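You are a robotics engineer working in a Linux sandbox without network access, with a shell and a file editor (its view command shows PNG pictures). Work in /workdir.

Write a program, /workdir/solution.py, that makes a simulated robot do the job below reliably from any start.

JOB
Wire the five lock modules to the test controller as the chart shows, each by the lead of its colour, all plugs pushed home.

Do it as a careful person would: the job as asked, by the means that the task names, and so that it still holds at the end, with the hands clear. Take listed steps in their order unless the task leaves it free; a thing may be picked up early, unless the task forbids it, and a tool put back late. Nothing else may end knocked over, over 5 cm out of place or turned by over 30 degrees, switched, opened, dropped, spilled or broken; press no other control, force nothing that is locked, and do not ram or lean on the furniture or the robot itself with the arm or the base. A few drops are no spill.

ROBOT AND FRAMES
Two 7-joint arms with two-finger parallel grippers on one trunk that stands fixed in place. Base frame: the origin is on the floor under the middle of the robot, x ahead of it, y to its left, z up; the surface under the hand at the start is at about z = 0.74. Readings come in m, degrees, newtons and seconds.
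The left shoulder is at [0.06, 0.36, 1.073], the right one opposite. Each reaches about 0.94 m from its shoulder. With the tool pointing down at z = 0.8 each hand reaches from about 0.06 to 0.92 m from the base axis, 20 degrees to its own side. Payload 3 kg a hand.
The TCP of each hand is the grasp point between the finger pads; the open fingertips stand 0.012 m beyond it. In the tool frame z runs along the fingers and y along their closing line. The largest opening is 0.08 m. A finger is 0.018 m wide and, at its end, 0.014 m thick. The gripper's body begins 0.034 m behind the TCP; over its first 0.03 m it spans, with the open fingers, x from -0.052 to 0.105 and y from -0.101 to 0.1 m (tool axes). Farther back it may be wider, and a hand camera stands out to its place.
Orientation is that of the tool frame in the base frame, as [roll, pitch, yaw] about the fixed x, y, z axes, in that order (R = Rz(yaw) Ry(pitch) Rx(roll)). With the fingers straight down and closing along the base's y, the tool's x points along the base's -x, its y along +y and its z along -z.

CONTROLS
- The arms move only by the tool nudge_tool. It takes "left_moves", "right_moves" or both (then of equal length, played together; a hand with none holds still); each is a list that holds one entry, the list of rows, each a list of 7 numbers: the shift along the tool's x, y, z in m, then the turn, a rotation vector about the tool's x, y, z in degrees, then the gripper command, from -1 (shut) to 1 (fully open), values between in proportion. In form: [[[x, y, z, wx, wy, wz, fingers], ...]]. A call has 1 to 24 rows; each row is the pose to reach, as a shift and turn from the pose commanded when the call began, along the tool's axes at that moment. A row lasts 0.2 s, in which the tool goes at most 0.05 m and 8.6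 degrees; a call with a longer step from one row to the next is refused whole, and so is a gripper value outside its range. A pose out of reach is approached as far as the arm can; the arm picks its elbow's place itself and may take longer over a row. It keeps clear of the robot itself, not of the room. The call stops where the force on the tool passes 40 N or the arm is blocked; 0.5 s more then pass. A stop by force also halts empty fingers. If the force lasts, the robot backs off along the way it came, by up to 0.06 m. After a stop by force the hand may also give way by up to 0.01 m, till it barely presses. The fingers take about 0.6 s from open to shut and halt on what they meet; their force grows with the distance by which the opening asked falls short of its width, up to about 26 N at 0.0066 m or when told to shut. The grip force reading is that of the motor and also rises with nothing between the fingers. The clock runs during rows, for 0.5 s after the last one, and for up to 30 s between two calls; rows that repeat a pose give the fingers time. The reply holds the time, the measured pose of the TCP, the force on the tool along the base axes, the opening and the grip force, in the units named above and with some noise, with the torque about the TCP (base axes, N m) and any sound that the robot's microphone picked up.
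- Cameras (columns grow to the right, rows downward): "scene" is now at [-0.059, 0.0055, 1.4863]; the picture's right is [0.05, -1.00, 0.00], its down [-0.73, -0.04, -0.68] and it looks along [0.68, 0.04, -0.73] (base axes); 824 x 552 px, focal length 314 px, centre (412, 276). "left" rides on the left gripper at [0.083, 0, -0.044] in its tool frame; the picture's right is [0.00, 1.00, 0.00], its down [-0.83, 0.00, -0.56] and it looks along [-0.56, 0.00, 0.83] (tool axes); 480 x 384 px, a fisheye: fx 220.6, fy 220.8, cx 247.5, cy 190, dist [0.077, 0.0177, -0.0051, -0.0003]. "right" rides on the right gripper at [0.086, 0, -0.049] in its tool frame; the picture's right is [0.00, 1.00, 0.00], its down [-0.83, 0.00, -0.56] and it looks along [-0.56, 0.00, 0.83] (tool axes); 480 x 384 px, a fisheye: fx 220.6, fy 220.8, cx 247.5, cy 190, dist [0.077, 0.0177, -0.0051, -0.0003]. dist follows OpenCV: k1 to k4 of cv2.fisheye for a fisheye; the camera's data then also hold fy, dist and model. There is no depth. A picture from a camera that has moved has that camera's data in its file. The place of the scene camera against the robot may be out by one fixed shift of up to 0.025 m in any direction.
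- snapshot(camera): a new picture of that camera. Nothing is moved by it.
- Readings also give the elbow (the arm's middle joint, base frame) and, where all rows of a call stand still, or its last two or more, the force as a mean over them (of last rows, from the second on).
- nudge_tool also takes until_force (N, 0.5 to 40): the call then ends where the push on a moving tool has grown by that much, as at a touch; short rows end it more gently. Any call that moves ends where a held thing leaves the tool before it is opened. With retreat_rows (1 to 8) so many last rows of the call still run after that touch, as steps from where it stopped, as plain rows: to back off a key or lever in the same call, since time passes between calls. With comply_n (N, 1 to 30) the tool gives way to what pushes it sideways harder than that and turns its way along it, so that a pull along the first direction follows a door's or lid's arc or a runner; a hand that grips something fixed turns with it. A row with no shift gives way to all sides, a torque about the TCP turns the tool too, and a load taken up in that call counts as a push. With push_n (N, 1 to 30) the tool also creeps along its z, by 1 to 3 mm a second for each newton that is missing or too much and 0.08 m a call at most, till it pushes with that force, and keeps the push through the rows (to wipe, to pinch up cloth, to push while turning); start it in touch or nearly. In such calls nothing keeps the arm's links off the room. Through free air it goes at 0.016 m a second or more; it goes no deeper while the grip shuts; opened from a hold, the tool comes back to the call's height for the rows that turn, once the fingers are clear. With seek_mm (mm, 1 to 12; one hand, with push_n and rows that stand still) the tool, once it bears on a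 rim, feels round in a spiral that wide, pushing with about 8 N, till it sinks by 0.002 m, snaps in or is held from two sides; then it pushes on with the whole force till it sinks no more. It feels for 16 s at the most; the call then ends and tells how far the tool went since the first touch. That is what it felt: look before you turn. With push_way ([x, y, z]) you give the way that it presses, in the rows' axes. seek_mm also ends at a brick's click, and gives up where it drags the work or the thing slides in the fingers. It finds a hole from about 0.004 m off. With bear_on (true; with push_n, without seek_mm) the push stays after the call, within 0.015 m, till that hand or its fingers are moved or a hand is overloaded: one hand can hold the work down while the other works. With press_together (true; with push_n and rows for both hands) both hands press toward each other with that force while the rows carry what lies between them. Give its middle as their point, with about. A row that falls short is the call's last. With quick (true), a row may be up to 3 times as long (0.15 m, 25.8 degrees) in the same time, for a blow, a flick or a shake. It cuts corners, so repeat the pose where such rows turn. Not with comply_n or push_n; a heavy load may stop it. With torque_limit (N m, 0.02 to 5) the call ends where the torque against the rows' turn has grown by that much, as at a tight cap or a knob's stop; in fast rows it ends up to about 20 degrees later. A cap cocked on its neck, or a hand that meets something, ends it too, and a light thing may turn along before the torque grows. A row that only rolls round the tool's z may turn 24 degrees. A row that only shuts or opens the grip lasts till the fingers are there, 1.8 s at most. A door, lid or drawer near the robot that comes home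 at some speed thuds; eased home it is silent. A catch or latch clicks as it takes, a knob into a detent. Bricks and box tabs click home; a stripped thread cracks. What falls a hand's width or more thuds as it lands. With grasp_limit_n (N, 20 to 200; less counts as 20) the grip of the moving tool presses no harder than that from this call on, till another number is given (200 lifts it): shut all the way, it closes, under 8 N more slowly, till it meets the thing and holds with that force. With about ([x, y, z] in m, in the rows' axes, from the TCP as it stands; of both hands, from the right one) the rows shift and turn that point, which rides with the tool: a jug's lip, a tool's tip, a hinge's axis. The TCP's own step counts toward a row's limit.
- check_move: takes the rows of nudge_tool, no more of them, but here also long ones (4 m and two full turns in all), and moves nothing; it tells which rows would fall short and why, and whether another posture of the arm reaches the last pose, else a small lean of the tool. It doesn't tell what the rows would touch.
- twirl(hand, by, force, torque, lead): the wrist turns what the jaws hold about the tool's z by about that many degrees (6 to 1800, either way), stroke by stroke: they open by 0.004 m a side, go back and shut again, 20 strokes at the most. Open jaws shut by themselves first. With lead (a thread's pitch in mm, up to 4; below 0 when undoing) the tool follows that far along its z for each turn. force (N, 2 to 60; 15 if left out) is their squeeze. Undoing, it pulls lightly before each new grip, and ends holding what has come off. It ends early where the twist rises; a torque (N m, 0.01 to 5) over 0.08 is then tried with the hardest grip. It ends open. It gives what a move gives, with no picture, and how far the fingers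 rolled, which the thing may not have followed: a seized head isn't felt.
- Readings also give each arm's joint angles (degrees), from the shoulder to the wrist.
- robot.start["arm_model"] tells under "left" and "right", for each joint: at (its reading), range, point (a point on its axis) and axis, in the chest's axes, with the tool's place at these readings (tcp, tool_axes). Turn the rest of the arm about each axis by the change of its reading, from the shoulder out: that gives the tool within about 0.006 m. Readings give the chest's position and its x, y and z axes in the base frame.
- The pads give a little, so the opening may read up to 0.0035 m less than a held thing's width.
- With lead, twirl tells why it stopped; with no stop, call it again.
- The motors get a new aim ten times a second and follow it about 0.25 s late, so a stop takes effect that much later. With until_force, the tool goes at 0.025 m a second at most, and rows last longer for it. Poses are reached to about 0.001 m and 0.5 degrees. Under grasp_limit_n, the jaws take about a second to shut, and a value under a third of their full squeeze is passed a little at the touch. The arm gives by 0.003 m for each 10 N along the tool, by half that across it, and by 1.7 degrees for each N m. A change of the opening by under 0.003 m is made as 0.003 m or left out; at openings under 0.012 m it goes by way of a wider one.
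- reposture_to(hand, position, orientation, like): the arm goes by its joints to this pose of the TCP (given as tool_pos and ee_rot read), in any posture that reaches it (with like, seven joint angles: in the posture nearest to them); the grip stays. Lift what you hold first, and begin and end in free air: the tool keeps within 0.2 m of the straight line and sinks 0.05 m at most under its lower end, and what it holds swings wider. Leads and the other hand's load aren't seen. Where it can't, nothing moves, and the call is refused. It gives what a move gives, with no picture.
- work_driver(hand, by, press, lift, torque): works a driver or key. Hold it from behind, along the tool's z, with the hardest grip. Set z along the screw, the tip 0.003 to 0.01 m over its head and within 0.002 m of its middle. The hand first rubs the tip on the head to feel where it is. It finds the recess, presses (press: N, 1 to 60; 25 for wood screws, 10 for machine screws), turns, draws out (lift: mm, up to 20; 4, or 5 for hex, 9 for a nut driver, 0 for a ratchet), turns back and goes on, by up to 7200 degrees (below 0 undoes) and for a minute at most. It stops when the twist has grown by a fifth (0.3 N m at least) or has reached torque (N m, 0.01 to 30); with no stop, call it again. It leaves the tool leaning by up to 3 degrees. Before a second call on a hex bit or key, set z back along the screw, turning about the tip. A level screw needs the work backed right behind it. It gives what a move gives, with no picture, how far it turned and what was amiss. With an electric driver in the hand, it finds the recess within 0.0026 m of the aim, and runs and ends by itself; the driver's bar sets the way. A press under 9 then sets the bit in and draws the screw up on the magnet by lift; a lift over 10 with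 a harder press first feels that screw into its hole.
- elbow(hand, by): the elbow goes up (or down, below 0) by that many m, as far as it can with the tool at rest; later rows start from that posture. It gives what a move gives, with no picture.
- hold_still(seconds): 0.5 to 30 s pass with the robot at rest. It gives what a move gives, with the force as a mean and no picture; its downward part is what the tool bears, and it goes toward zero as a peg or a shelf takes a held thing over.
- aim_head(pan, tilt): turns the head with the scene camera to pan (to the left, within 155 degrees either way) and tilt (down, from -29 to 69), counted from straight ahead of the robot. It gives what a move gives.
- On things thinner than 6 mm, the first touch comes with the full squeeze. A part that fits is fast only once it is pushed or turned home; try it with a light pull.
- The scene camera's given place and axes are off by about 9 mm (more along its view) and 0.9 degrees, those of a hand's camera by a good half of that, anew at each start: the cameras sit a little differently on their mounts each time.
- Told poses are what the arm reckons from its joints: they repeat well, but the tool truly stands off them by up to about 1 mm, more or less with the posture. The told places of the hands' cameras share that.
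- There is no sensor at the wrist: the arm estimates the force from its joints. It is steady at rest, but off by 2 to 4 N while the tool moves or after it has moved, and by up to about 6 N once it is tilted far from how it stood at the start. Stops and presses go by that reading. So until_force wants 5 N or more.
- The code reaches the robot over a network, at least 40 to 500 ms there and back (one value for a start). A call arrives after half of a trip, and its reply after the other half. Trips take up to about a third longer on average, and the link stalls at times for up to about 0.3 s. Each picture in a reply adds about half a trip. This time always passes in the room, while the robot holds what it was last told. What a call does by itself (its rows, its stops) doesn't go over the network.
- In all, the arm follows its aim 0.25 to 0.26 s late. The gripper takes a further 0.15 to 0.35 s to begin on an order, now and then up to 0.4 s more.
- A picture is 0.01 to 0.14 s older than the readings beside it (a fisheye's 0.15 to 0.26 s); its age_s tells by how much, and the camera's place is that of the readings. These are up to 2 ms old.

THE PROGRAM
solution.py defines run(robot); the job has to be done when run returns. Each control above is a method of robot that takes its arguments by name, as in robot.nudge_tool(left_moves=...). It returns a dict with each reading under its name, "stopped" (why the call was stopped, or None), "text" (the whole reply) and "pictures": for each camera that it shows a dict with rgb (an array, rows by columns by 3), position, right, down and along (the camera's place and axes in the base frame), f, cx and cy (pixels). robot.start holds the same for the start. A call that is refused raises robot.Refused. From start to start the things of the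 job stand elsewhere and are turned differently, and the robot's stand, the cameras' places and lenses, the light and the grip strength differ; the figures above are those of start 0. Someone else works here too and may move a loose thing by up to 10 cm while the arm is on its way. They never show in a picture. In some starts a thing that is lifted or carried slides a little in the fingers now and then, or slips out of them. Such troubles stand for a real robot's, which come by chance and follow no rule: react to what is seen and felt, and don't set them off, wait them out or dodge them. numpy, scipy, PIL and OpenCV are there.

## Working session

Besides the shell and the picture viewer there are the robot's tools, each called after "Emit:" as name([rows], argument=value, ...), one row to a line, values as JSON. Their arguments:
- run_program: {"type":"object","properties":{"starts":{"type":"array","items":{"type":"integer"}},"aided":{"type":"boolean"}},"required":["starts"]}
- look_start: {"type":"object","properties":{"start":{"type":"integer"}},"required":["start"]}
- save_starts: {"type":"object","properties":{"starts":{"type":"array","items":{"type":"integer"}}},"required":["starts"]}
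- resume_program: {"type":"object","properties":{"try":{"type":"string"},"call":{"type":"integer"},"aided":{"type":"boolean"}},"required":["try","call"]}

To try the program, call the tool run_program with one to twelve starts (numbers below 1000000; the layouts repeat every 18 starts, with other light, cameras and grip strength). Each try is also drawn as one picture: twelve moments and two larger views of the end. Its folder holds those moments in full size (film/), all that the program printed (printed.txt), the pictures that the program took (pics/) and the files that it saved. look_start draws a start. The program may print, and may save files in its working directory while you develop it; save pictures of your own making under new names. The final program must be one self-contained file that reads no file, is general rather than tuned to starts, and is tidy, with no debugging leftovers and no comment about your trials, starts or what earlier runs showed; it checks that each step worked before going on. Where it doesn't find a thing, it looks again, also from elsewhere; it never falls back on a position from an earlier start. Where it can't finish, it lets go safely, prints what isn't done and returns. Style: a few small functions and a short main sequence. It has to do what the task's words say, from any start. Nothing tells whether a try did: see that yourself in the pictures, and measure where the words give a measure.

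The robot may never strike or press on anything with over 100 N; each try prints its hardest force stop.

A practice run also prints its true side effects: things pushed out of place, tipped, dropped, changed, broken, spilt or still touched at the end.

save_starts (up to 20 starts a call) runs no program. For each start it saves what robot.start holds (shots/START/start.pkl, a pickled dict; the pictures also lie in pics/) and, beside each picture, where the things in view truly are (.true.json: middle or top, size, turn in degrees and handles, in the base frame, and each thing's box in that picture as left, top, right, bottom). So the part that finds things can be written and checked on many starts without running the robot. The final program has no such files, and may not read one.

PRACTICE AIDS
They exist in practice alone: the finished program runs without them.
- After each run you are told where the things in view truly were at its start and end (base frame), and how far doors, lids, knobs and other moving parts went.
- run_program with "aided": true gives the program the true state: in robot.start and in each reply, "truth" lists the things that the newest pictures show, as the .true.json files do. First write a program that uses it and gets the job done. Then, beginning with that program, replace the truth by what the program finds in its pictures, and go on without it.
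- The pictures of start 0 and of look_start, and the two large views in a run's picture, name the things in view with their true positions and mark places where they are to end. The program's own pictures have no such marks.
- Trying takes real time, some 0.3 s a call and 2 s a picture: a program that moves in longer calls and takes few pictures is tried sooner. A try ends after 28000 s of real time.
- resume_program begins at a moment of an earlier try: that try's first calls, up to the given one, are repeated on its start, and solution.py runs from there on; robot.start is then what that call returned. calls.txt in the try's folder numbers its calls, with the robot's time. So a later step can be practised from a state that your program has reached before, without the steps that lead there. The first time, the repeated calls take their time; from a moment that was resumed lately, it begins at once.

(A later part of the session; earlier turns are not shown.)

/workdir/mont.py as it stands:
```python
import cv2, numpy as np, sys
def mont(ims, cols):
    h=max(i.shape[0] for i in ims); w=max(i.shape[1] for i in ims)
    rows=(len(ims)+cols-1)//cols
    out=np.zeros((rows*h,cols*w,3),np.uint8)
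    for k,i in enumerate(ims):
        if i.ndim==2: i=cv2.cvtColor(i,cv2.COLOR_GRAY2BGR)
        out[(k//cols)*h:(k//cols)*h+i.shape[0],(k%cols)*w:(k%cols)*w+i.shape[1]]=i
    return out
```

View /workdir/v/m0.png

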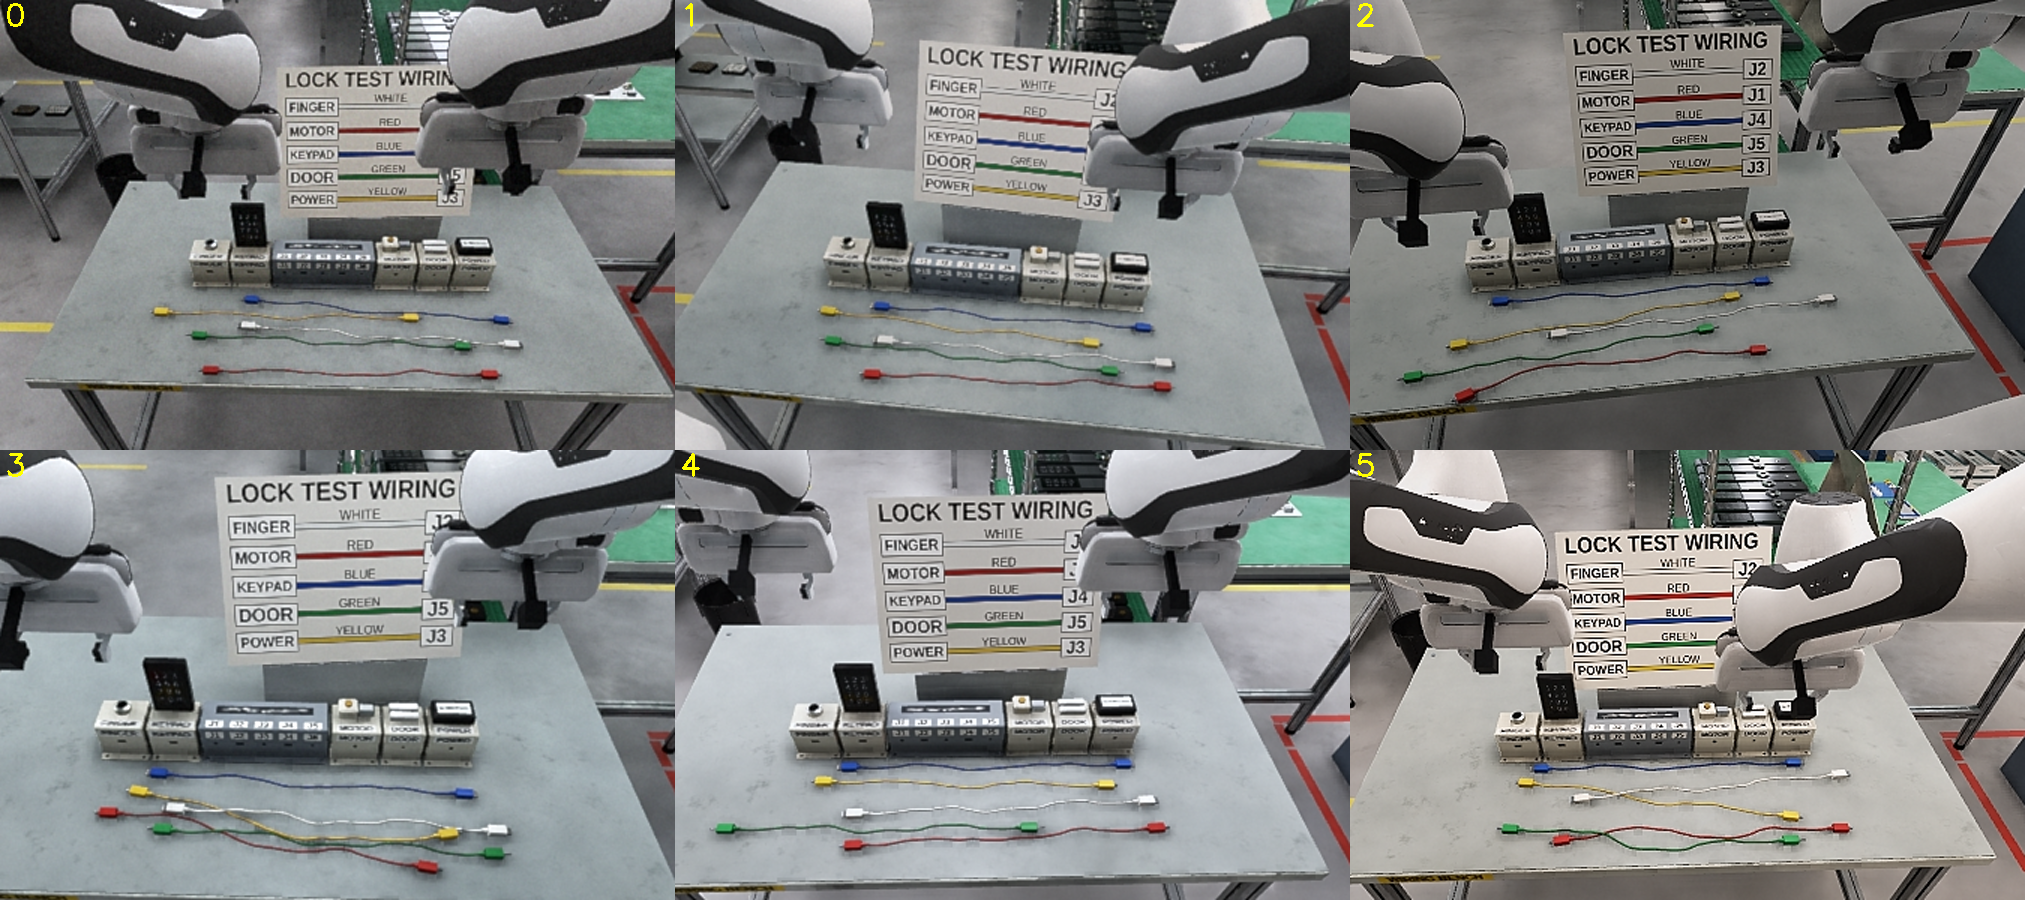

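View /workdir/v/m1.png

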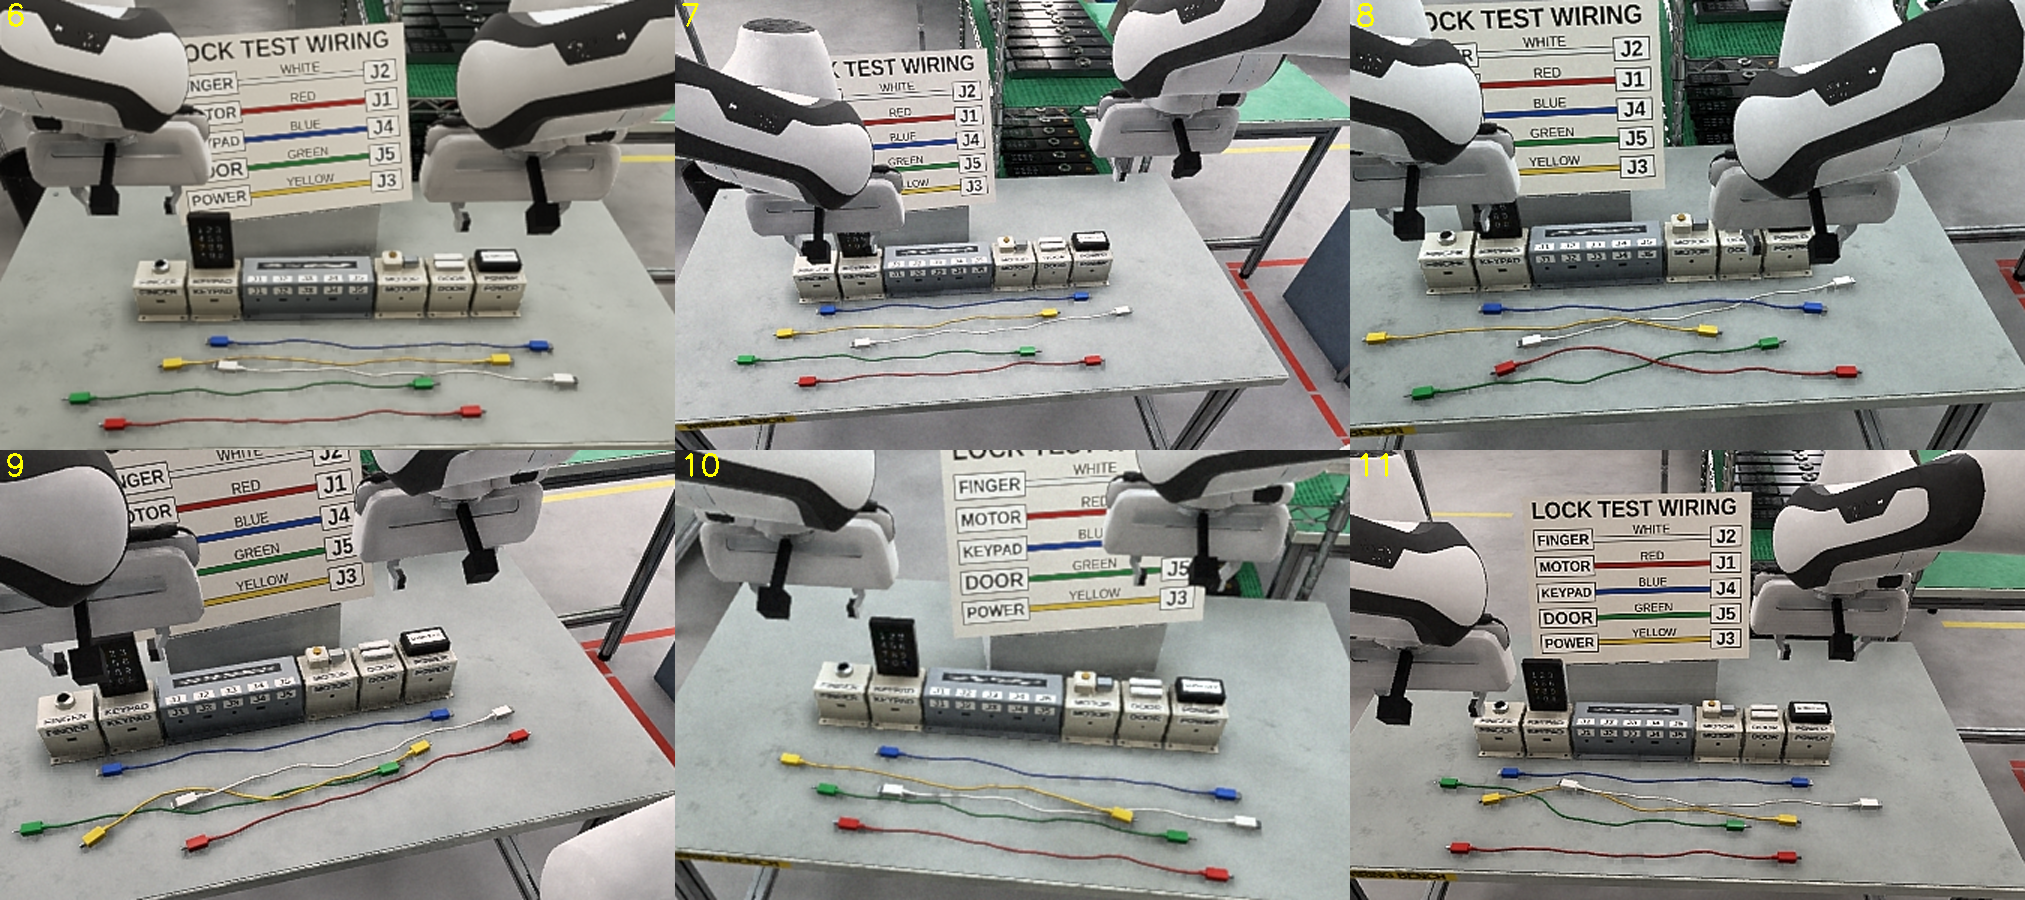

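View /workdir/v/m2.png

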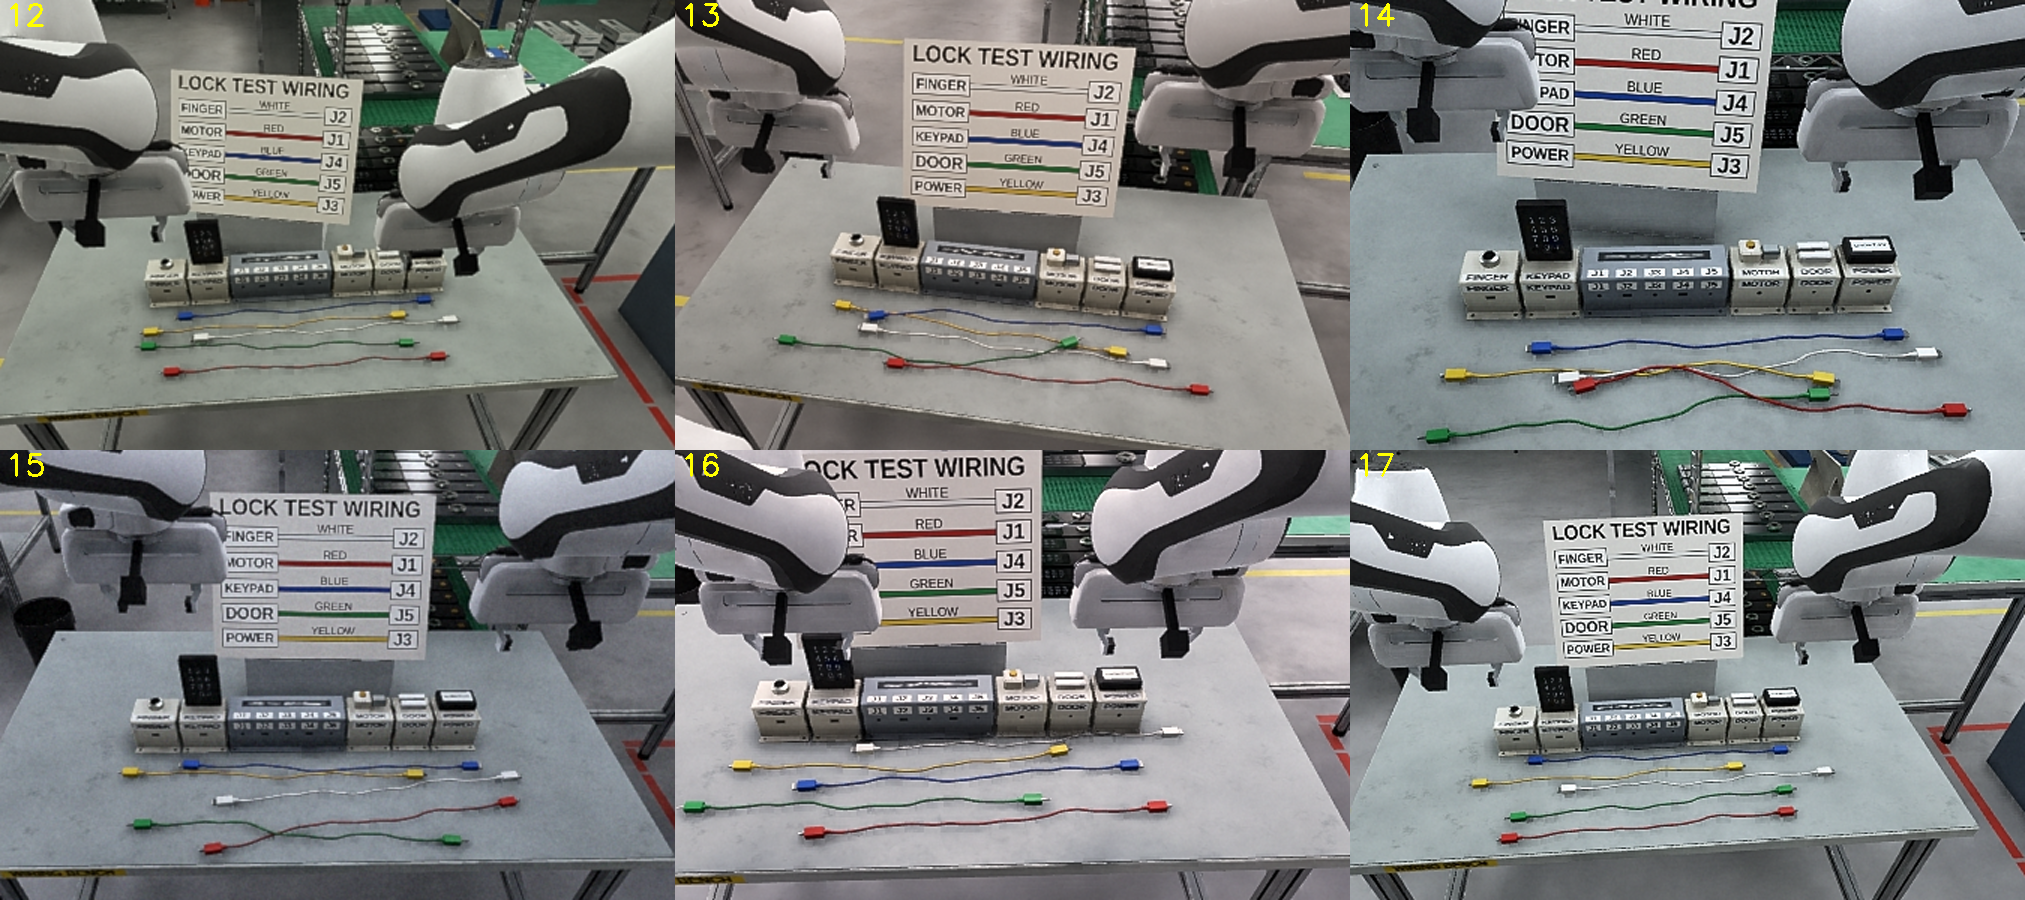

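```bash
cd /workdir; cat > base.py <<'E'
import numpy as np, cv2, pickle, time
from scipy.spatial.transform import Rotation as Rot

def pose_of(r, hand):
    return np.array(r[hand+'_tool_pos']), Rot.from_euler('xyz', r[hand+'_ee_rot'], degrees=True).as_matrix()

def toolR(yaw=0., tilt=0., flip=False):
    """fingers down, tool -x heading `yaw`; tilt leans the fingers toward the heading"""
    R0=np.diag([-1.,1,-1])
    if flip: R0=np.diag([1.,-1,-1])
    return Rot.from_euler('z',yaw,degrees=True).as_matrix()@Rot.from_euler('y',-tilt,degrees=True).as_matrix()@R0

class B:
    def __init__(s, robot):
        s.r=robot; s.last=robot.start; s.log=[]
        s.grip={'left':1.,'right':1.}
    def rows(s,hand,p,R,g,step=0.04,turn=8.0):
        p0,R0=pose_of(s.last,hand)
        d=R0.T@(np.array(p)-p0); w=Rot.from_matrix(R0.T@R).as_rotvec(degrees=True)
        n=int(max(1,np.ceil(np.linalg.norm(d)/step),np.ceil(np.linalg.norm(w)/turn)))
        return [[*map(float,d*k/n),*map(float,w*k/n),float(g)] for k in range(1,n+1)]
    def go(s,hand,p,R,g=None,step=0.04,**kw):
        if g is not None: s.grip[hand]=g
        while True:
            rows=s.rows(hand,p,R,s.grip[hand],step)
            t=time.time()
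            s.last=s.r.nudge_tool(**{hand+'_moves':[rows[:24]]},**kw)
            if len(rows)<=24 or s.last['stopped']: break
        q,Q=pose_of(s.last,hand)
        print(hand,'go',np.round(p,4),'err',np.round((q-p)*1000,1),np.round(Rot.from_matrix(Q@R.T).as_rotvec(degrees=True),1),s.last['stopped'],list(s.last.get('pictures',{})),s.last[hand+'_joint angles'],s.last[hand+'_force'],s.last[hand+'_grip_width'],'t',s.last['time'])
        return s.last
    def snap(s,cam,tag=''):
        r=s.r.snapshot(camera=cam)
        pic=r['pictures'][cam]
        s.log.append(dict(tag=tag,cam=cam,pic=pic,state={k:v for k,v in s.last.items() if k!='pictures'}, snap={k:v for k,v in r.items() if k!='pictures'}))
        return pic
    def save(s):
        pickle.dump(s.log,open('log.pkl','wb'))
E
cat > ex1.py <<'E'
def run(robot):
    b=B(robot)
    try:
        b.go('right',[0.45,-0.45,1.1],toolR())
        print(b.last['text'])
        r=robot.snapshot(camera='scene'); print(r['text'], r.keys())
        b.go('left',[0.60,0.14,0.80],toolR(0,0)); b.snap('left','blue plug')
        for y in (0.25,0.15,0.03,-0.08):
            b.go('left',[0.69,y,0.80],toolR(0,20)); b.snap('left','row')
        b.go('left',[0.5,0.3,1.0],toolR())
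        b.go('right',[0.6,-0.3,0.95],toolR())
        for y in (-0.15,-0.25,-0.35):
            b.go('right',[0.69,y,0.80],toolR(0,20)); b.snap('right','row')
        b.go('right',[0.6,-0.3,0.85],toolR(0))
        for p in ([0.642,-0.379],[0.576,-0.382],[0.502,-0.324],[0.569,-0.289],[0.643,-0.195]):
            b.go('right',[p[0]+0.03,p[1],0.775],toolR(0,0)); b.snap('right','plug')
        b.snap('scene')
    finally:
        b.save()
E
cat base.py ex1.py > solution.py
```

```text
(no output)
```

Emit:
run_program(starts=[0], aided=true)

```text
start 0: the program ran to its end; ended at 31 s after 32 calls; force stops 0; side effects: none; picture: runs/002_start0/film.png
truly, at the start (base frame, m): white lead middle [0.595, -0.122, 0.742]; white plug middle [0.611, 0.138, 0.746], turned -4.0 degrees; white plug middle [0.576, -0.382, 0.746], turned 176.0 degrees; red lead middle [0.502, -0.064, 0.742]; red plug middle [0.498, 0.197, 0.746], turned 1.0 degrees; red plug middle [0.502, -0.324, 0.746], turned -179.0 degrees; blue lead middle [0.667, -0.12, 0.742]; blue plug middle [0.688, 0.14, 0.746], turned -5.0 degrees; blue plug middle [0.642, -0.379, 0.746], turned 175.0 degrees; green lead middle [0.578, -0.026, 0.742]; green plug middle [0.584, 0.237, 0.746], turned -2.0 degrees; green plug middle [0.569, -0.289, 0.746], turned 178.0 degrees; yellow lead middle [0.646, 0.066, 0.742]; yellow plug middle [0.646, 0.326, 0.746], turned 0.0 degrees; yellow plug middle [0.643, -0.195, 0.746], turned 180.0 degrees; wiring chart middle [0.939, -0.122, 0.923], turned -87.0 degrees
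truly, at the end (base frame, m): white lead middle [0.595, -0.122, 0.742]; white plug middle [0.611, 0.138, 0.746], turned -4.0 degrees; white plug middle [0.576, -0.382, 0.746], turned 176.0 degrees; red lead middle [0.502, -0.064, 0.742]; red plug middle [0.498, 0.197, 0.746], turned 1.0 degrees; red plug middle [0.502, -0.324, 0.746], turned -179.0 degrees; blue lead middle [0.667, -0.12, 0.742]; blue plug middle [0.688, 0.14, 0.746], turned -5.0 degrees; blue plug middle [0.642, -0.379, 0.746], turned 175.0 degrees; green lead middle [0.578, -0.026, 0.742]; green plug middle [0.584, 0.237, 0.746], turned -2.0 degrees; green plug middle [0.569, -0.289, 0.746], turned 178.0 degrees; yellow lead middle [0.646, 0.066, 0.742]; yellow plug middle [0.646, 0.326, 0.746], turned 0.0 degrees; yellow plug middle [0.643, -0.195, 0.746], turned 180.0 degrees; wiring chart middle [0.939, -0.122, 0.923], turned -87.0 degrees
0, -0.0001], [0.0001, 0.0001, 1.0]]
head pan, tilt: [3.0, 47.2]
taken dict_keys(['stopped', 'text', 'taken', 'truth', 'pictures'])
left go [0.6  0.14 0.8 ] err [-0.9 -0.3 -0.5] [ 0.   0.1 -0. ] None [] [18.9, 31.3, 3.2, 119.4, -3.4, 29.5, 24.5] [1.2, 0.0, -1.6] 0.0801 t 4.6
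left go [0.69 0.25 0.8 ] err [ 0.7 -1.   1. ] [-0.2 -0.1 -0.1] None [] [13.6, 36.0, -4.4, 119.2, -9.3, 5.1, 19.6] [0.0, -1.3, -1.8] 0.0801 t 7.0
left go [0.69 0.15 0.8 ] err [-0.1  0.7 -0.7] [0.3 0.  0.1] None [] [27.7, 39.1, -9.7, 113.4, -8.5, 9.4, 29.5] [-1.5, -0.5, -2.3] 0.0801 t 8.4
left go [0.69 0.03 0.8 ] err [ 0.1  0.2 -0.2] [0.2 0.  0.2] None [] [39.0, 45.3, -11.8, 100.8, -7.5, 17.7, 38.8] [-0.7, -0.7, -1.8] 0.0801 t 10.0
left go [ 0.69 -0.08  0.8 ] err [0.4 1.3 1. ] [-0.2 -0.   0. ] None [] [45.3, 53.9, -11.7, 83.3, -6.6, 27.9, 45.2] [0.2, 0.4, -2.3] 0.0801 t 12.1
left go [0.5 0.3 1. ] err [ 1.2  0.8 -1. ] [-0.1 -0.2 -0.3] None [] [22.3, -12.5, -14.6, 143.8, -4.1, 48.2, 10.4] [0.8, -1.1, -1.5] 0.0801 t 15.3
right go [ 0.6  -0.3   0.95] err [0.2 0.7 0.1] [ 0.   0.2 -0.1] None [] [6.6, 8.5, -0.2, 126.9, 0.0, 44.7, 6.5] [-0.3, -0.8, -0.4] 0.0801 t 17.4
right go [ 0.69 -0.15  0.8 ] err [ 0.3 -0.8  0.5] [-0.2 -0.3  0.3] None [] [25.7, 38.9, -8.0, 113.3, -12.3, 9.3, 31.7] [1.0, 0.3, 0.8] 0.0801 t 19.2
right go [ 0.69 -0.25  0.8 ] err [-0.5  0.9 -0.3] [-0.1 -0.   0.2] None [] [12.7, 36.1, -3.9, 119.2, -12.7, 5.1, 22.2] [-1.3, 1.0, 0.6] 0.0801 t 20.6
right go [ 0.69 -0.35  0.8 ] err [-0.5  0.2  0. ] [0.3 0.  0.1] None [] [-3.6, 35.1, 2.8, 121.5, -12.8, 3.6, 11.1] [-1.7, 0.8, -2.4] 0.0801 t 22.1
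right go [ 0.6  -0.3   0.85] err [ 0.5  0.1 -0.1] [-0.2 -0.1 -0.5] None [] [-3.2, 20.3, 9.2, 128.6, -6.6, 31.5, 11.5] [-1.2, 1.9, -1.4] 0.0801 t 23.6
right go [ 0.672 -0.379  0.775] err [ 0.3 -0.3 -0.4] [-0.   0.2  0.3] None [] [-8.3, 38.3, 6.3, 111.4, -7.7, 31.0, 3.0] [-1.7, -0.8, -0.2] 0.0801 t 25.1
right go [ 0.606 -0.382  0.775] err [-0.8  0.6 -0.5] [-0.1 -0.5 -0.3] None [] [-8.9, 30.7, 5.8, 126.7, -8.0, 22.4, 3.8] [-0.5, 2.1, 0.1] 0.0801 t 26.3
right go [ 0.532 -0.324  0.775] err [ 0.8 -0.8  1. ] [-0.2  0.2  0.1] None [] [-2.9, 23.6, 5.7, 140.4, -8.9, 16.4, 10.8] [-1.1, 2.2, -0.6] 0.0801 t 27.8
right go [ 0.599 -0.289  0.775] err [-0.1  1.1  0.2] [0.3 0.5 0.1] None [] [-0.1, 30.7, 6.8, 126.4, -7.7, 23.8, 12.7] [-0.8, -0.1, -0.5] 0.0801 t 29.0
right go [ 0.673 -0.195  0.775] err [ 0.8 -0.7  0.9] [-0.1 -0.1  0.1] None [] [8.6, 40.9, 6.5, 106.2, -8.0, 33.4, 20.1] [0.5, 0.4, 0.1] 0.0801 t 30.4
```

```bash
cd /workdir; ls -R runs/002_start0 | head -80; head -40 runs/002_start0/printed.txt; cat runs/002_start0/calls.txt | head; python3 -c "
from mont import *
import pickle
L=pickle.load(open('runs/002_start0/log.pkl','rb'))
ims=[cv2.resize(l['pic']['rgb'][:,:,::-1],None,fx=1.4,fy=1.4,interpolation=cv2.INTER_CUBIC) for l in L if l['cam']!='scene']
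cv2.imwrite('v/a.png',mont(ims[1:8],3))
cv2.imwrite('v/b.png',mont(ims[:1]+ims[8:],3))
"
```

```text
runs/002_start0:
calls.txt
film
film.png
log.pkl
pics
printed.txt
solution.py

runs/002_start0/film:
00_0s.png
01_2s.png
02_2s.png
03_8s.png
04_15s.png
05_15s.png
06_21s.png
07_21s.png
08_26s.png
09_31s.png
10_31s.png
11_31s.png

runs/002_start0/pics:
000_left.json
000_left.png
000_right.json
000_right.png
000_scene.json
000_scene.png
002_scene.json
002_scene.png
004_left.json
004_left.png
006_left.json
006_left.png
009_left.json
009_left.png
011_left.json
011_left.png
013_left.json
013_left.png
018_right.json
018_right.png
021_right.json
021_right.png
023_right.json
023_right.png
026_right.json
026_right.png
029_right.json
029_right.png
031_right.json
031_right.png
033_right.json
033_right.png
035_right.json
035_right.png
036_scene.json
036_scene.png
right go [ 0.45 -0.45  1.1 ] err [-0.6 -0.8 -0.1] [ 0.2 -0.  -0. ] None [] [-2.3, -27.7, -9.9, 141.8, -4.8, 65.6, -9.0] [-0.8, 1.9, -0.8] 0.0801 t 2.0
time: 2.0
left_tool_pos: [0.5786, 0.1533, 1.0809]
left_ee_rot: [180.0, 0.0, 180.0]
left_force: [1.3, -0.4, -0.3]
left_wrist_torque: [0.1, 0.21, 0.04]
left_grip_width: 0.0801
left_grip_force: 0.2
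left_joint angles: [17.8, 1.4, 4.0, 115.3, -0.1, 63.3, 21.8]
left_elbow: [0.144, 0.327, 1.387]
right_tool_pos: [0.4494, -0.4508, 1.0999]
right_ee_rot: [179.8, 0.0, 180.0]
right_force: [-0.8, 1.9, -0.8]
right_wrist_torque: [-0.14, -0.03, 0.04]
right_grip_width: 0.0801
right_grip_force: 0.0
right_joint angles: [-2.3, -27.7, -9.9, 141.8, -4.8, 65.6, -9.0]
right_elbow: [-0.0161, -0.3708, 1.3909]
right joints allow a turn about the tool's z of: [190.0, -250.0]
chest position: [0.0, 0.0, 1.0732]
chest axes: [[1.0, -0.0001, -0.0001], [0.0001, 1.0, -0.0001], [0.0001, 0.0001, 1.0]]
head pan, tilt: [3.0, 47.2]
taken dict_keys(['stopped', 'text', 'taken', 'truth', 'pictures'])
left go [0.6  0.14 0.8 ] err [-0.9 -0.3 -0.5] [ 0.   0.1 -0. ] None [] [18.9, 31.3, 3.2, 119.4, -3.4, 29.5, 24.5] [1.2, 0.0, -1.6] 0.0801 t 4.6
left go [0.69 0.25 0.8 ] err [ 0.7 -1.   1. ] [-0.2 -0.1 -0.1] None [] [13.6, 36.0, -4.4, 119.2, -9.3, 5.1, 19.6] [0.0, -1.3, -1.8] 0.0801 t 7.0
left go [0.69 0.15 0.8 ] err [-0.1  0.7 -0.7] [0.3 0.  0.1] None [] [27.7, 39.1, -9.7, 113.4, -8.5, 9.4, 29.5] [-1.5, -0.5, -2.3] 0.0801 t 8.4
left go [0.69 0.03 0.8 ] err [ 0.1  0.2 -0.2] [0.2 0.  0.2] None [] [39.0, 45.3, -11.8, 100.8, -7.5, 17.7, 38.8] [-0.7, -0.7, -1.8] 0.0801 t 10.0
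left go [ 0.69 -0.08  0.8 ] err [0.4 1.3 1. ] [-0.2 -0.   0. ] None [] [45.3, 53.9, -11.7, 83.3, -6.6, 27.9, 45.2] [0.2, 0.4, -2.3] 0.0801 t 12.1
left go [0.5 0.3 1. ] err [ 1.2  0.8 -1. ] [-0.1 -0.2 -0.3] None [] [22.3, -12.5, -14.6, 143.8, -4.1, 48.2, 10.4] [0.8, -1.1, -1.5] 0.0801 t 15.3
right go [ 0.6  -0.3   0.95] err [0.2 0.7 0.1] [ 0.   0.2 -0.1] None [] [6.6, 8.5, -0.2, 126.9, 0.0, 44.7, 6.5] [-0.3, -0.8, -0.4] 0.0801 t 17.4
right go [ 0.69 -0.15  0.8 ] err [ 0.3 -0.8  0.5] [-0.2 -0.3  0.3] None [] [25.7, 38.9, -8.0, 113.3, -12.3, 9.3, 31.7] [1.0, 0.3, 0.8] 0.0801 t 19.2
right go [ 0.69 -0.25  0.8 ] err [-0.5  0.9 -0.3] [-0.1 -0.   0.2] None [] [12.7, 36.1, -3.9, 119.2, -12.7, 5.1, 22.2] [-1.3, 1.0, 0.6] 0.0801 t 20.6
right go [ 0.69 -0.35  0.8 ] err [-0.5  0.2  0. ] [0.3 0.  0.1] None [] [-3.6, 35.1, 2.8, 121.5, -12.8, 3.6, 11.1] [-1.7, 0.8, -2.4] 0.0801 t 22.1
right go [ 0.6  -0.3   0.85] err [ 0.5  0.1 -0.1] [-0.2 -0.1 -0.5] None [] [-3.2, 20.3, 9.2, 128.6, -6.6, 31.5, 11.5] [-1.2, 1.9, -1.4] 0.0801 t 23.6
right go [ 0.672 -0.379  0.775] err [ 0.3 -0.3 -0.4] [-0.   0.2  0.3] None [] [-8.3, 38.3, 6.3, 111.4, -7.7, 31.0, 3.0] [-1.7, -0.8, -0.2] 0.0801 t 25.1
right go [ 0.606 -0.382  0.775] err [-0.8  0.6 -0.5] [-0.1 -0.5 -0.3] None [] [-8.9, 30.7, 5.8, 126.7, -8.0, 22.4, 3.8] [-0.5, 2.1, 0.1] 0.0801 t 26.3
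right go [ 0.532 -0.324  0.775] err [ 0.8 -0.8  1. ] [-0.2  0.2  0.1] None [] [-2.9, 23.6, 5.7, 140.4, -8.9, 16.4, 10.8] [-1.1, 2.2, -0.6] 0.0801 t 27.8
right go [ 0.599 -0.289  0.775] err [-0.1  1.1  0.2] [0.3 0.5 0.1] None [] [-0.1, 30.7, 6.8, 126.4, -7.7, 23.8, 12.7] [-0.8, -0.1, -0.5] 0.0801 t 29.0
right go [ 0.673 -0.195  0.775] err [ 0.8 -0.7  0.9] [-0.1 -0.1  0.1] None [] [8.6, 40.9, 6.5, 106.2, -8.0, 33.4, 20.1] [0.5, 0.4, 0.1] 0.0801 t 30.4
1 2.0 s nudge_tool
2 2.1 s snapshot
3 4.6 s nudge_tool
4 4.7 s snapshot
5 7.0 s nudge_tool
6 7.1 s snapshot
7 8.4 s nudge_tool
8 8.5 s snapshot
9 10.0 s nudge_tool
10 10.1 s snapshot
```

View /workdir/v/a.png

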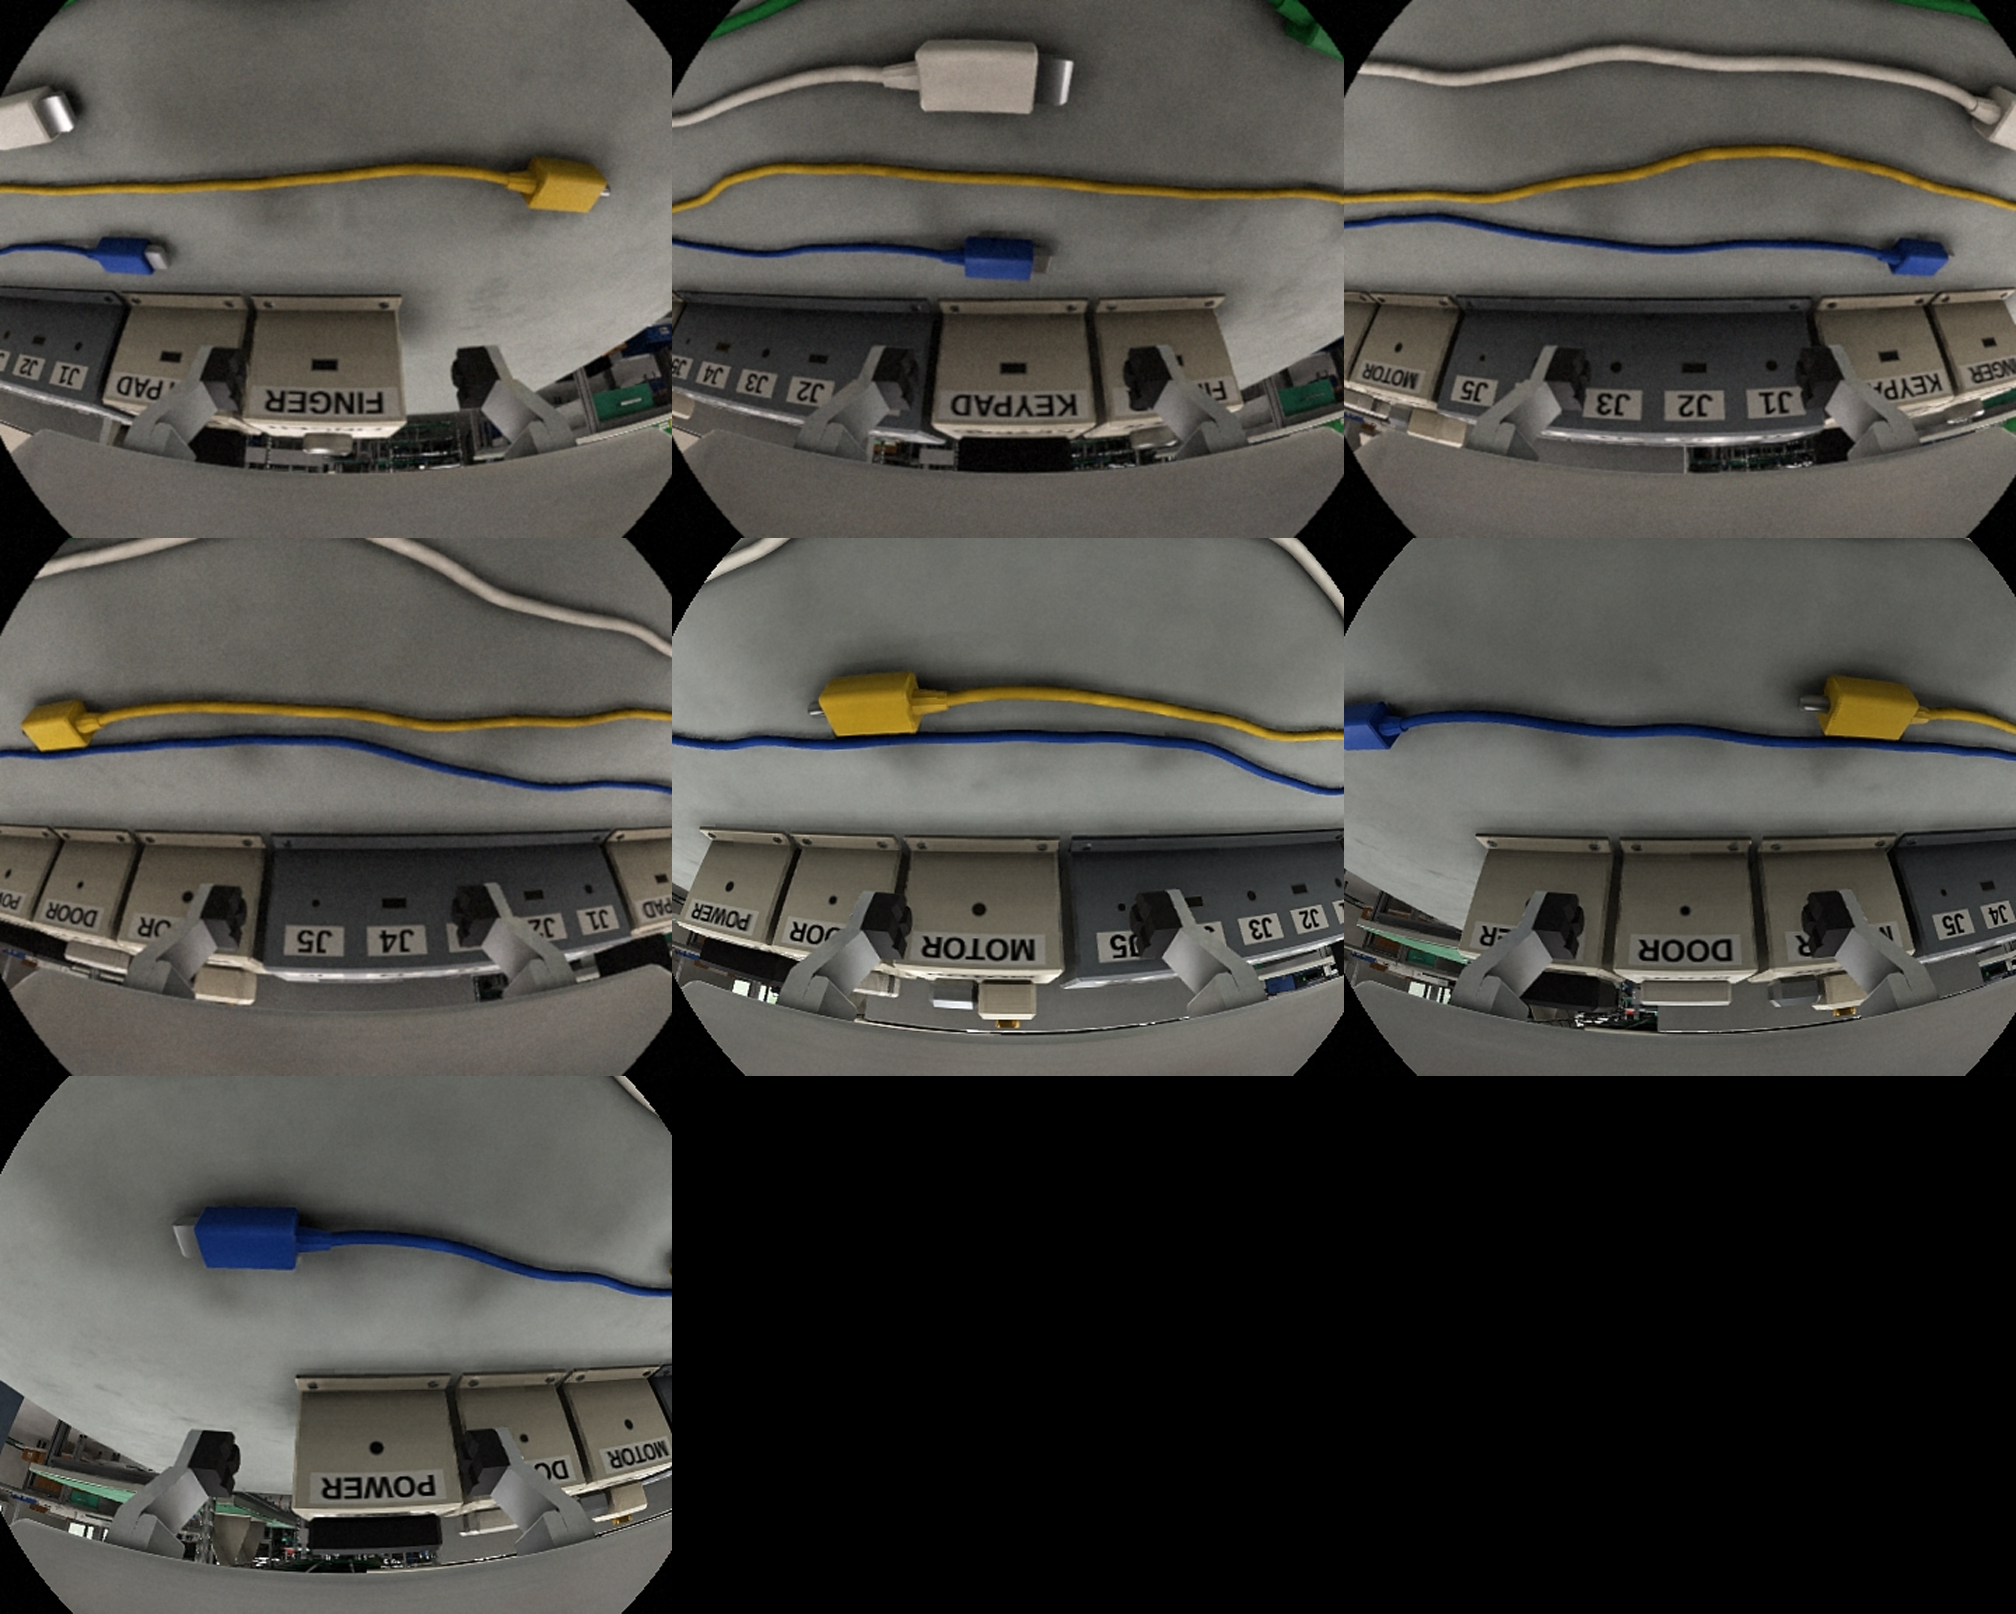

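```bash
cd /workdir; cat > geo.py <<'E'
import numpy as np, cv2
def project(pic, P):
    P=np.asarray(P,float); d=P-pic['position']
    x,y,z=d@pic['right'],d@pic['down'],d@pic['along']
    if 'dist' not in pic:
        return np.stack([pic['cx']+pic['f']*x/z,pic['cy']+pic['f']*y/z],-1)
    r=np.hypot(x,y)+1e-12; t=np.arctan2(r,z); k=pic['dist']; t2=t*t
    td=t*(1+t2*(k[0]+t2*(k[1]+t2*(k[2]+t2*k[3]))))
    return np.stack([pic['cx']+pic['f']*td*x/r,pic['cy']+pic['fy']*td*y/r],-1)
def rays(pic, uv):
    uv=np.asarray(uv,float)
    a=(uv[...,0]-pic['cx'])/pic['f']; b=(uv[...,1]-pic['cy'])/pic.get('fy',pic['f'])
    if 'dist' in pic:
        td=np.hypot(a,b)+1e-12; t=td.copy(); k=pic['dist']
        for _ in range(12):
            t2=t*t; t=td/(1+t2*(k[0]+t2*(k[1]+t2*(k[2]+t2*k[3]))))
        a,b,c=a/td*np.sin(t),b/td*np.sin(t),np.cos(t)
    else:
        n=np.sqrt(a*a+b*b+1); a,b,c=a/n,b/n,1/n
    return a[...,None]*pic['right']+b[...,None]*pic['down']+c[...,None]*pic['along']
def ortho(pic,o,ex,ey,nx,ny,res):
    X,Y=np.meshgrid(np.arange(nx)*res,np.arange(ny)*res)
    uv=project(pic,np.asarray(o)+X[...,None]*np.asarray(ex)+Y[...,None]*np.asarray(ey)).astype(np.float32)
    return cv2.remap(pic['rgb'],uv[...,0],uv[...,1],cv2.INTER_CUBIC)
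def tri(obs):
    A=np.zeros((3,3)); b=np.zeros(3)
    for pic,uv in obs:
        d=rays(pic,np.array(uv,float)); M=np.eye(3)-np.outer(d,d); A+=M; b+=M@pic['position']
    P=np.linalg.solve(A,b)
    return P,[np.round(project(p,P)-uv,1) for p,uv in obs]
E
python3 -c "
from mont import *
from geo import *
import pickle
L=pickle.load(open('runs/002_start0/log.pkl','rb'))
P=[l['pic'] for l in L]
def m(k,x,y):
    j=k-1
    return P[k],(np.array([x-672*(j%3),y-538*(j//3)])+.5)/1.4-.5
print('finger',tri([m(1,324,365),m(3,1988,342)]))
print('keypad',tri([m(1,171,357),m(2,1013,368),m(3,1888,356)]))
print('J1',tri([m(3,1771,366),m(1,80,348),m(4,588,889)]))
print('J2',tri([m(3,1694,368),m(2,818,359),m(4,534,893)]))
print('J3',tri([m(3,1616,367),m(2,765,353)]))
print('J4',tri([m(4,393,903),m(2,723,346)]))
print('J5',tri([m(4,315,903),m(3,1482,358)]))
print('motor',tri([m(5,979,910),m(7,628,1424)]))
print('door',tri([m(5,833,900),m(6,1685,911),m(7,524,1438)]))
print('power',tri([m(5,730,886),m(7,376,1448)]))
ims=[]
for k,p in zip([0,8,9,10,11,12],([0.688,0.14],[0.642,-0.379],[0.576,-0.382],[0.502,-0.324],[0.569,-0.289],[0.643,-0.195])):
    ims.append(ortho(P[k],[p[0]+.025,p[1]+.04,0.746],[0,-1,0],[-1,0,0],400,250,0.0002)[:,:,::-1])
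cv2.imwrite('v/b.png',mont(ims,3))
"
```

```text
finger (array([0.75828649, 0.23607182, 0.76127281]), [array([ 0. , -1.4]), array([0.1, 1.1])])
keypad (array([0.75788892, 0.14607989, 0.76193513]), [array([-0. , -0.8]), array([0.2, 0.1]), array([-0.1,  0.7])])
J1 (array([0.75875958, 0.0726251 , 0.76255355]), [array([0.1, 0.5]), array([ 0.1, -0.9]), array([-0. ,  0.5])])
J2 (array([0.75708566, 0.03019178, 0.76238698]), [array([-0.3, -0.7]), array([ 0.2, -0.3]), array([0.2, 0.9])])
J3 (array([ 0.75626392, -0.01154327,  0.76329832]), [array([-0.1, -0.4]), array([0. , 0.3])])
J4 (array([ 0.75746065, -0.05462719,  0.76233399]), [array([-0. , -0.5]), array([-0. ,  0.4])])
J5 (array([ 0.75689997, -0.09626637,  0.76355187]), [array([-0.1,  0.9]), array([ 0.1, -0.8])])
motor (array([ 0.74884945, -0.16992161,  0.7703988 ]), [array([ 0. , -1.7]), array([0.2, 1.3])])
door (array([ 0.74806294, -0.25295936,  0.77080437]), [array([ 0.1, -1.1]), array([ 0.1, -0.1]), array([0. , 1.3])])
power (array([ 0.74852778, -0.33630881,  0.77092275]), [array([ 0.1, -0.7]), array([0. , 0.9])])
```

View /workdir/v/b.png

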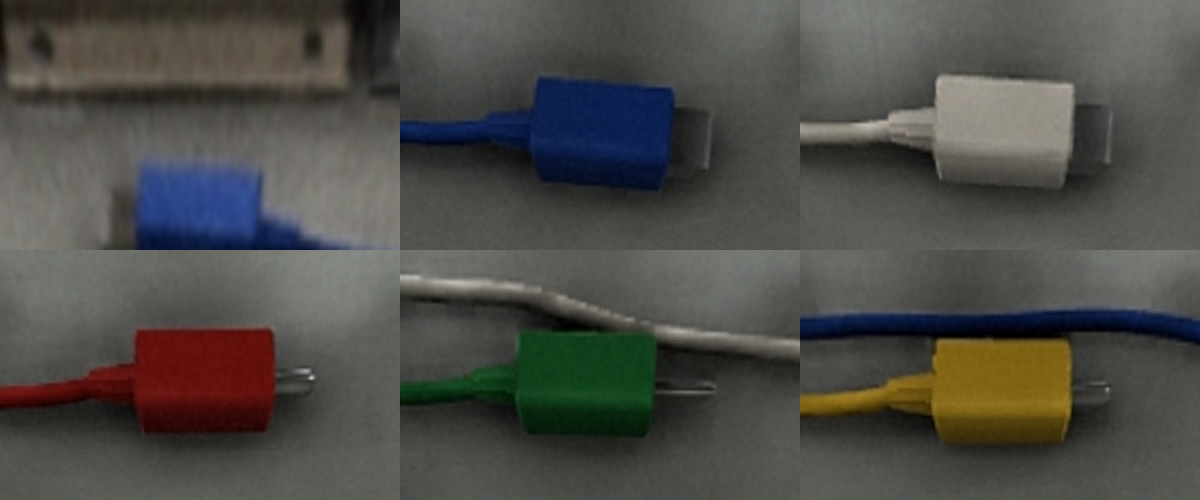

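```bash
cd /workdir; cat > ex2.py <<'E'
def run(robot):
    b=B(robot)
    def snap(h,tag):
        b.last=robot.hold_still(seconds=0.5); b.snap(h,tag)
    try:
        b.go('right',[0.45,-0.45,1.1],toolR())
        b.go('left',[0.45,0.42,0.86],toolR(0,0))
        for g in (1,0.5,0,-0.5,-1):
            b.go('left',[0.55,0.42,0.80],toolR(0,0),g=g); snap('left','fing')
        b.go('left',[0.55,0.3,0.90],toolR(0,0),g=1)
        for (x,y,z,yaw,tilt) in [(0.69,0.24,0.80,0,20),(0.69,0.15,0.80,0,20),(0.69,0.06,0.80,0,20),(0.69,-0.03,0.80,0,20),(0.69,-0.12,0.80,0,20),
                   (0.63,-0.05,0.86,0,35),(0.63,0.1,0.86,0,35),(0.63,0.2,0.86,0,35),(0.64,0.22,0.84,-40,20),(0.64,0.12,0.84,-40,20),(0.64,0.02,0.84,-40,20),
                   (0.64,0.04,0.84,40,20),(0.64,0.14,0.84,40,20),(0.66,0.14,0.86,0,0),(0.66,0.0,0.86,0,0),(0.74,0.0,0.95,0,0),(0.74,0.17,0.95,0,0),(0.72,0.17,0.95,-90,0),(0.72,0.1,0.95,90,0)]:
            b.go('left',[x,y,z],toolR(yaw,tilt)); snap('left','row')
        b.go('left',[0.5,0.4,1.0],toolR())
        b.go('right',[0.6,-0.3,0.95],toolR())
        for g in (1,0.5,0,-0.5,-1):
            b.go('right',[0.55,-0.48,0.80],toolR(0,0),g=g); snap('right','fing')
        b.go('right',[0.55,-0.4,0.90],toolR(0,0),g=1)
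        for (x,y,z,yaw,tilt) in [(0.69,-0.34,0.80,0,20),(0.69,-0.25,0.80,0,20),(0.69,-0.16,0.80,0,20),(0.69,-0.07,0.80,0,20),(0.69,0.03,0.80,0,20),
                   (0.63,0.0,0.86,0,35),(0.63,-0.15,0.86,0,35),(0.63,-0.3,0.86,0,35),(0.64,-0.32,0.84,40,20),(0.64,-0.22,0.84,40,20),(0.64,-0.12,0.84,40,20),
                   (0.64,-0.12,0.84,-40,20),(0.64,-0.22,0.84,-40,20),(0.66,-0.25,0.86,0,0),(0.66,-0.1,0.86,0,0),(0.74,-0.1,0.95,0,0),(0.74,-0.27,0.95,0,0),(0.72,-0.27,0.95,90,0),(0.72,-0.2,0.95,-90,0)]:
            b.go('right',[x,y,z],toolR(yaw,tilt)); snap('right','row')
    finally:
        b.save()
E
sed -i "s/^        print(hand,'go'.*$/        if s.last['stopped'] or np.linalg.norm(q-p)>0.003: print(hand,'go',np.round(p,4),'err',np.round((q-p)*1000,1),np.round(Rot.from_matrix(Q@R.T).as_rotvec(degrees=True),1),s.last['stopped'],s.last[hand+'_joint angles'],s.last[hand+'_force'],s.last[hand+'_grip_width'],'t',s.last['time'])/" base.py
cat base.py ex2.py > solution.py
```

```text
(no output)
```

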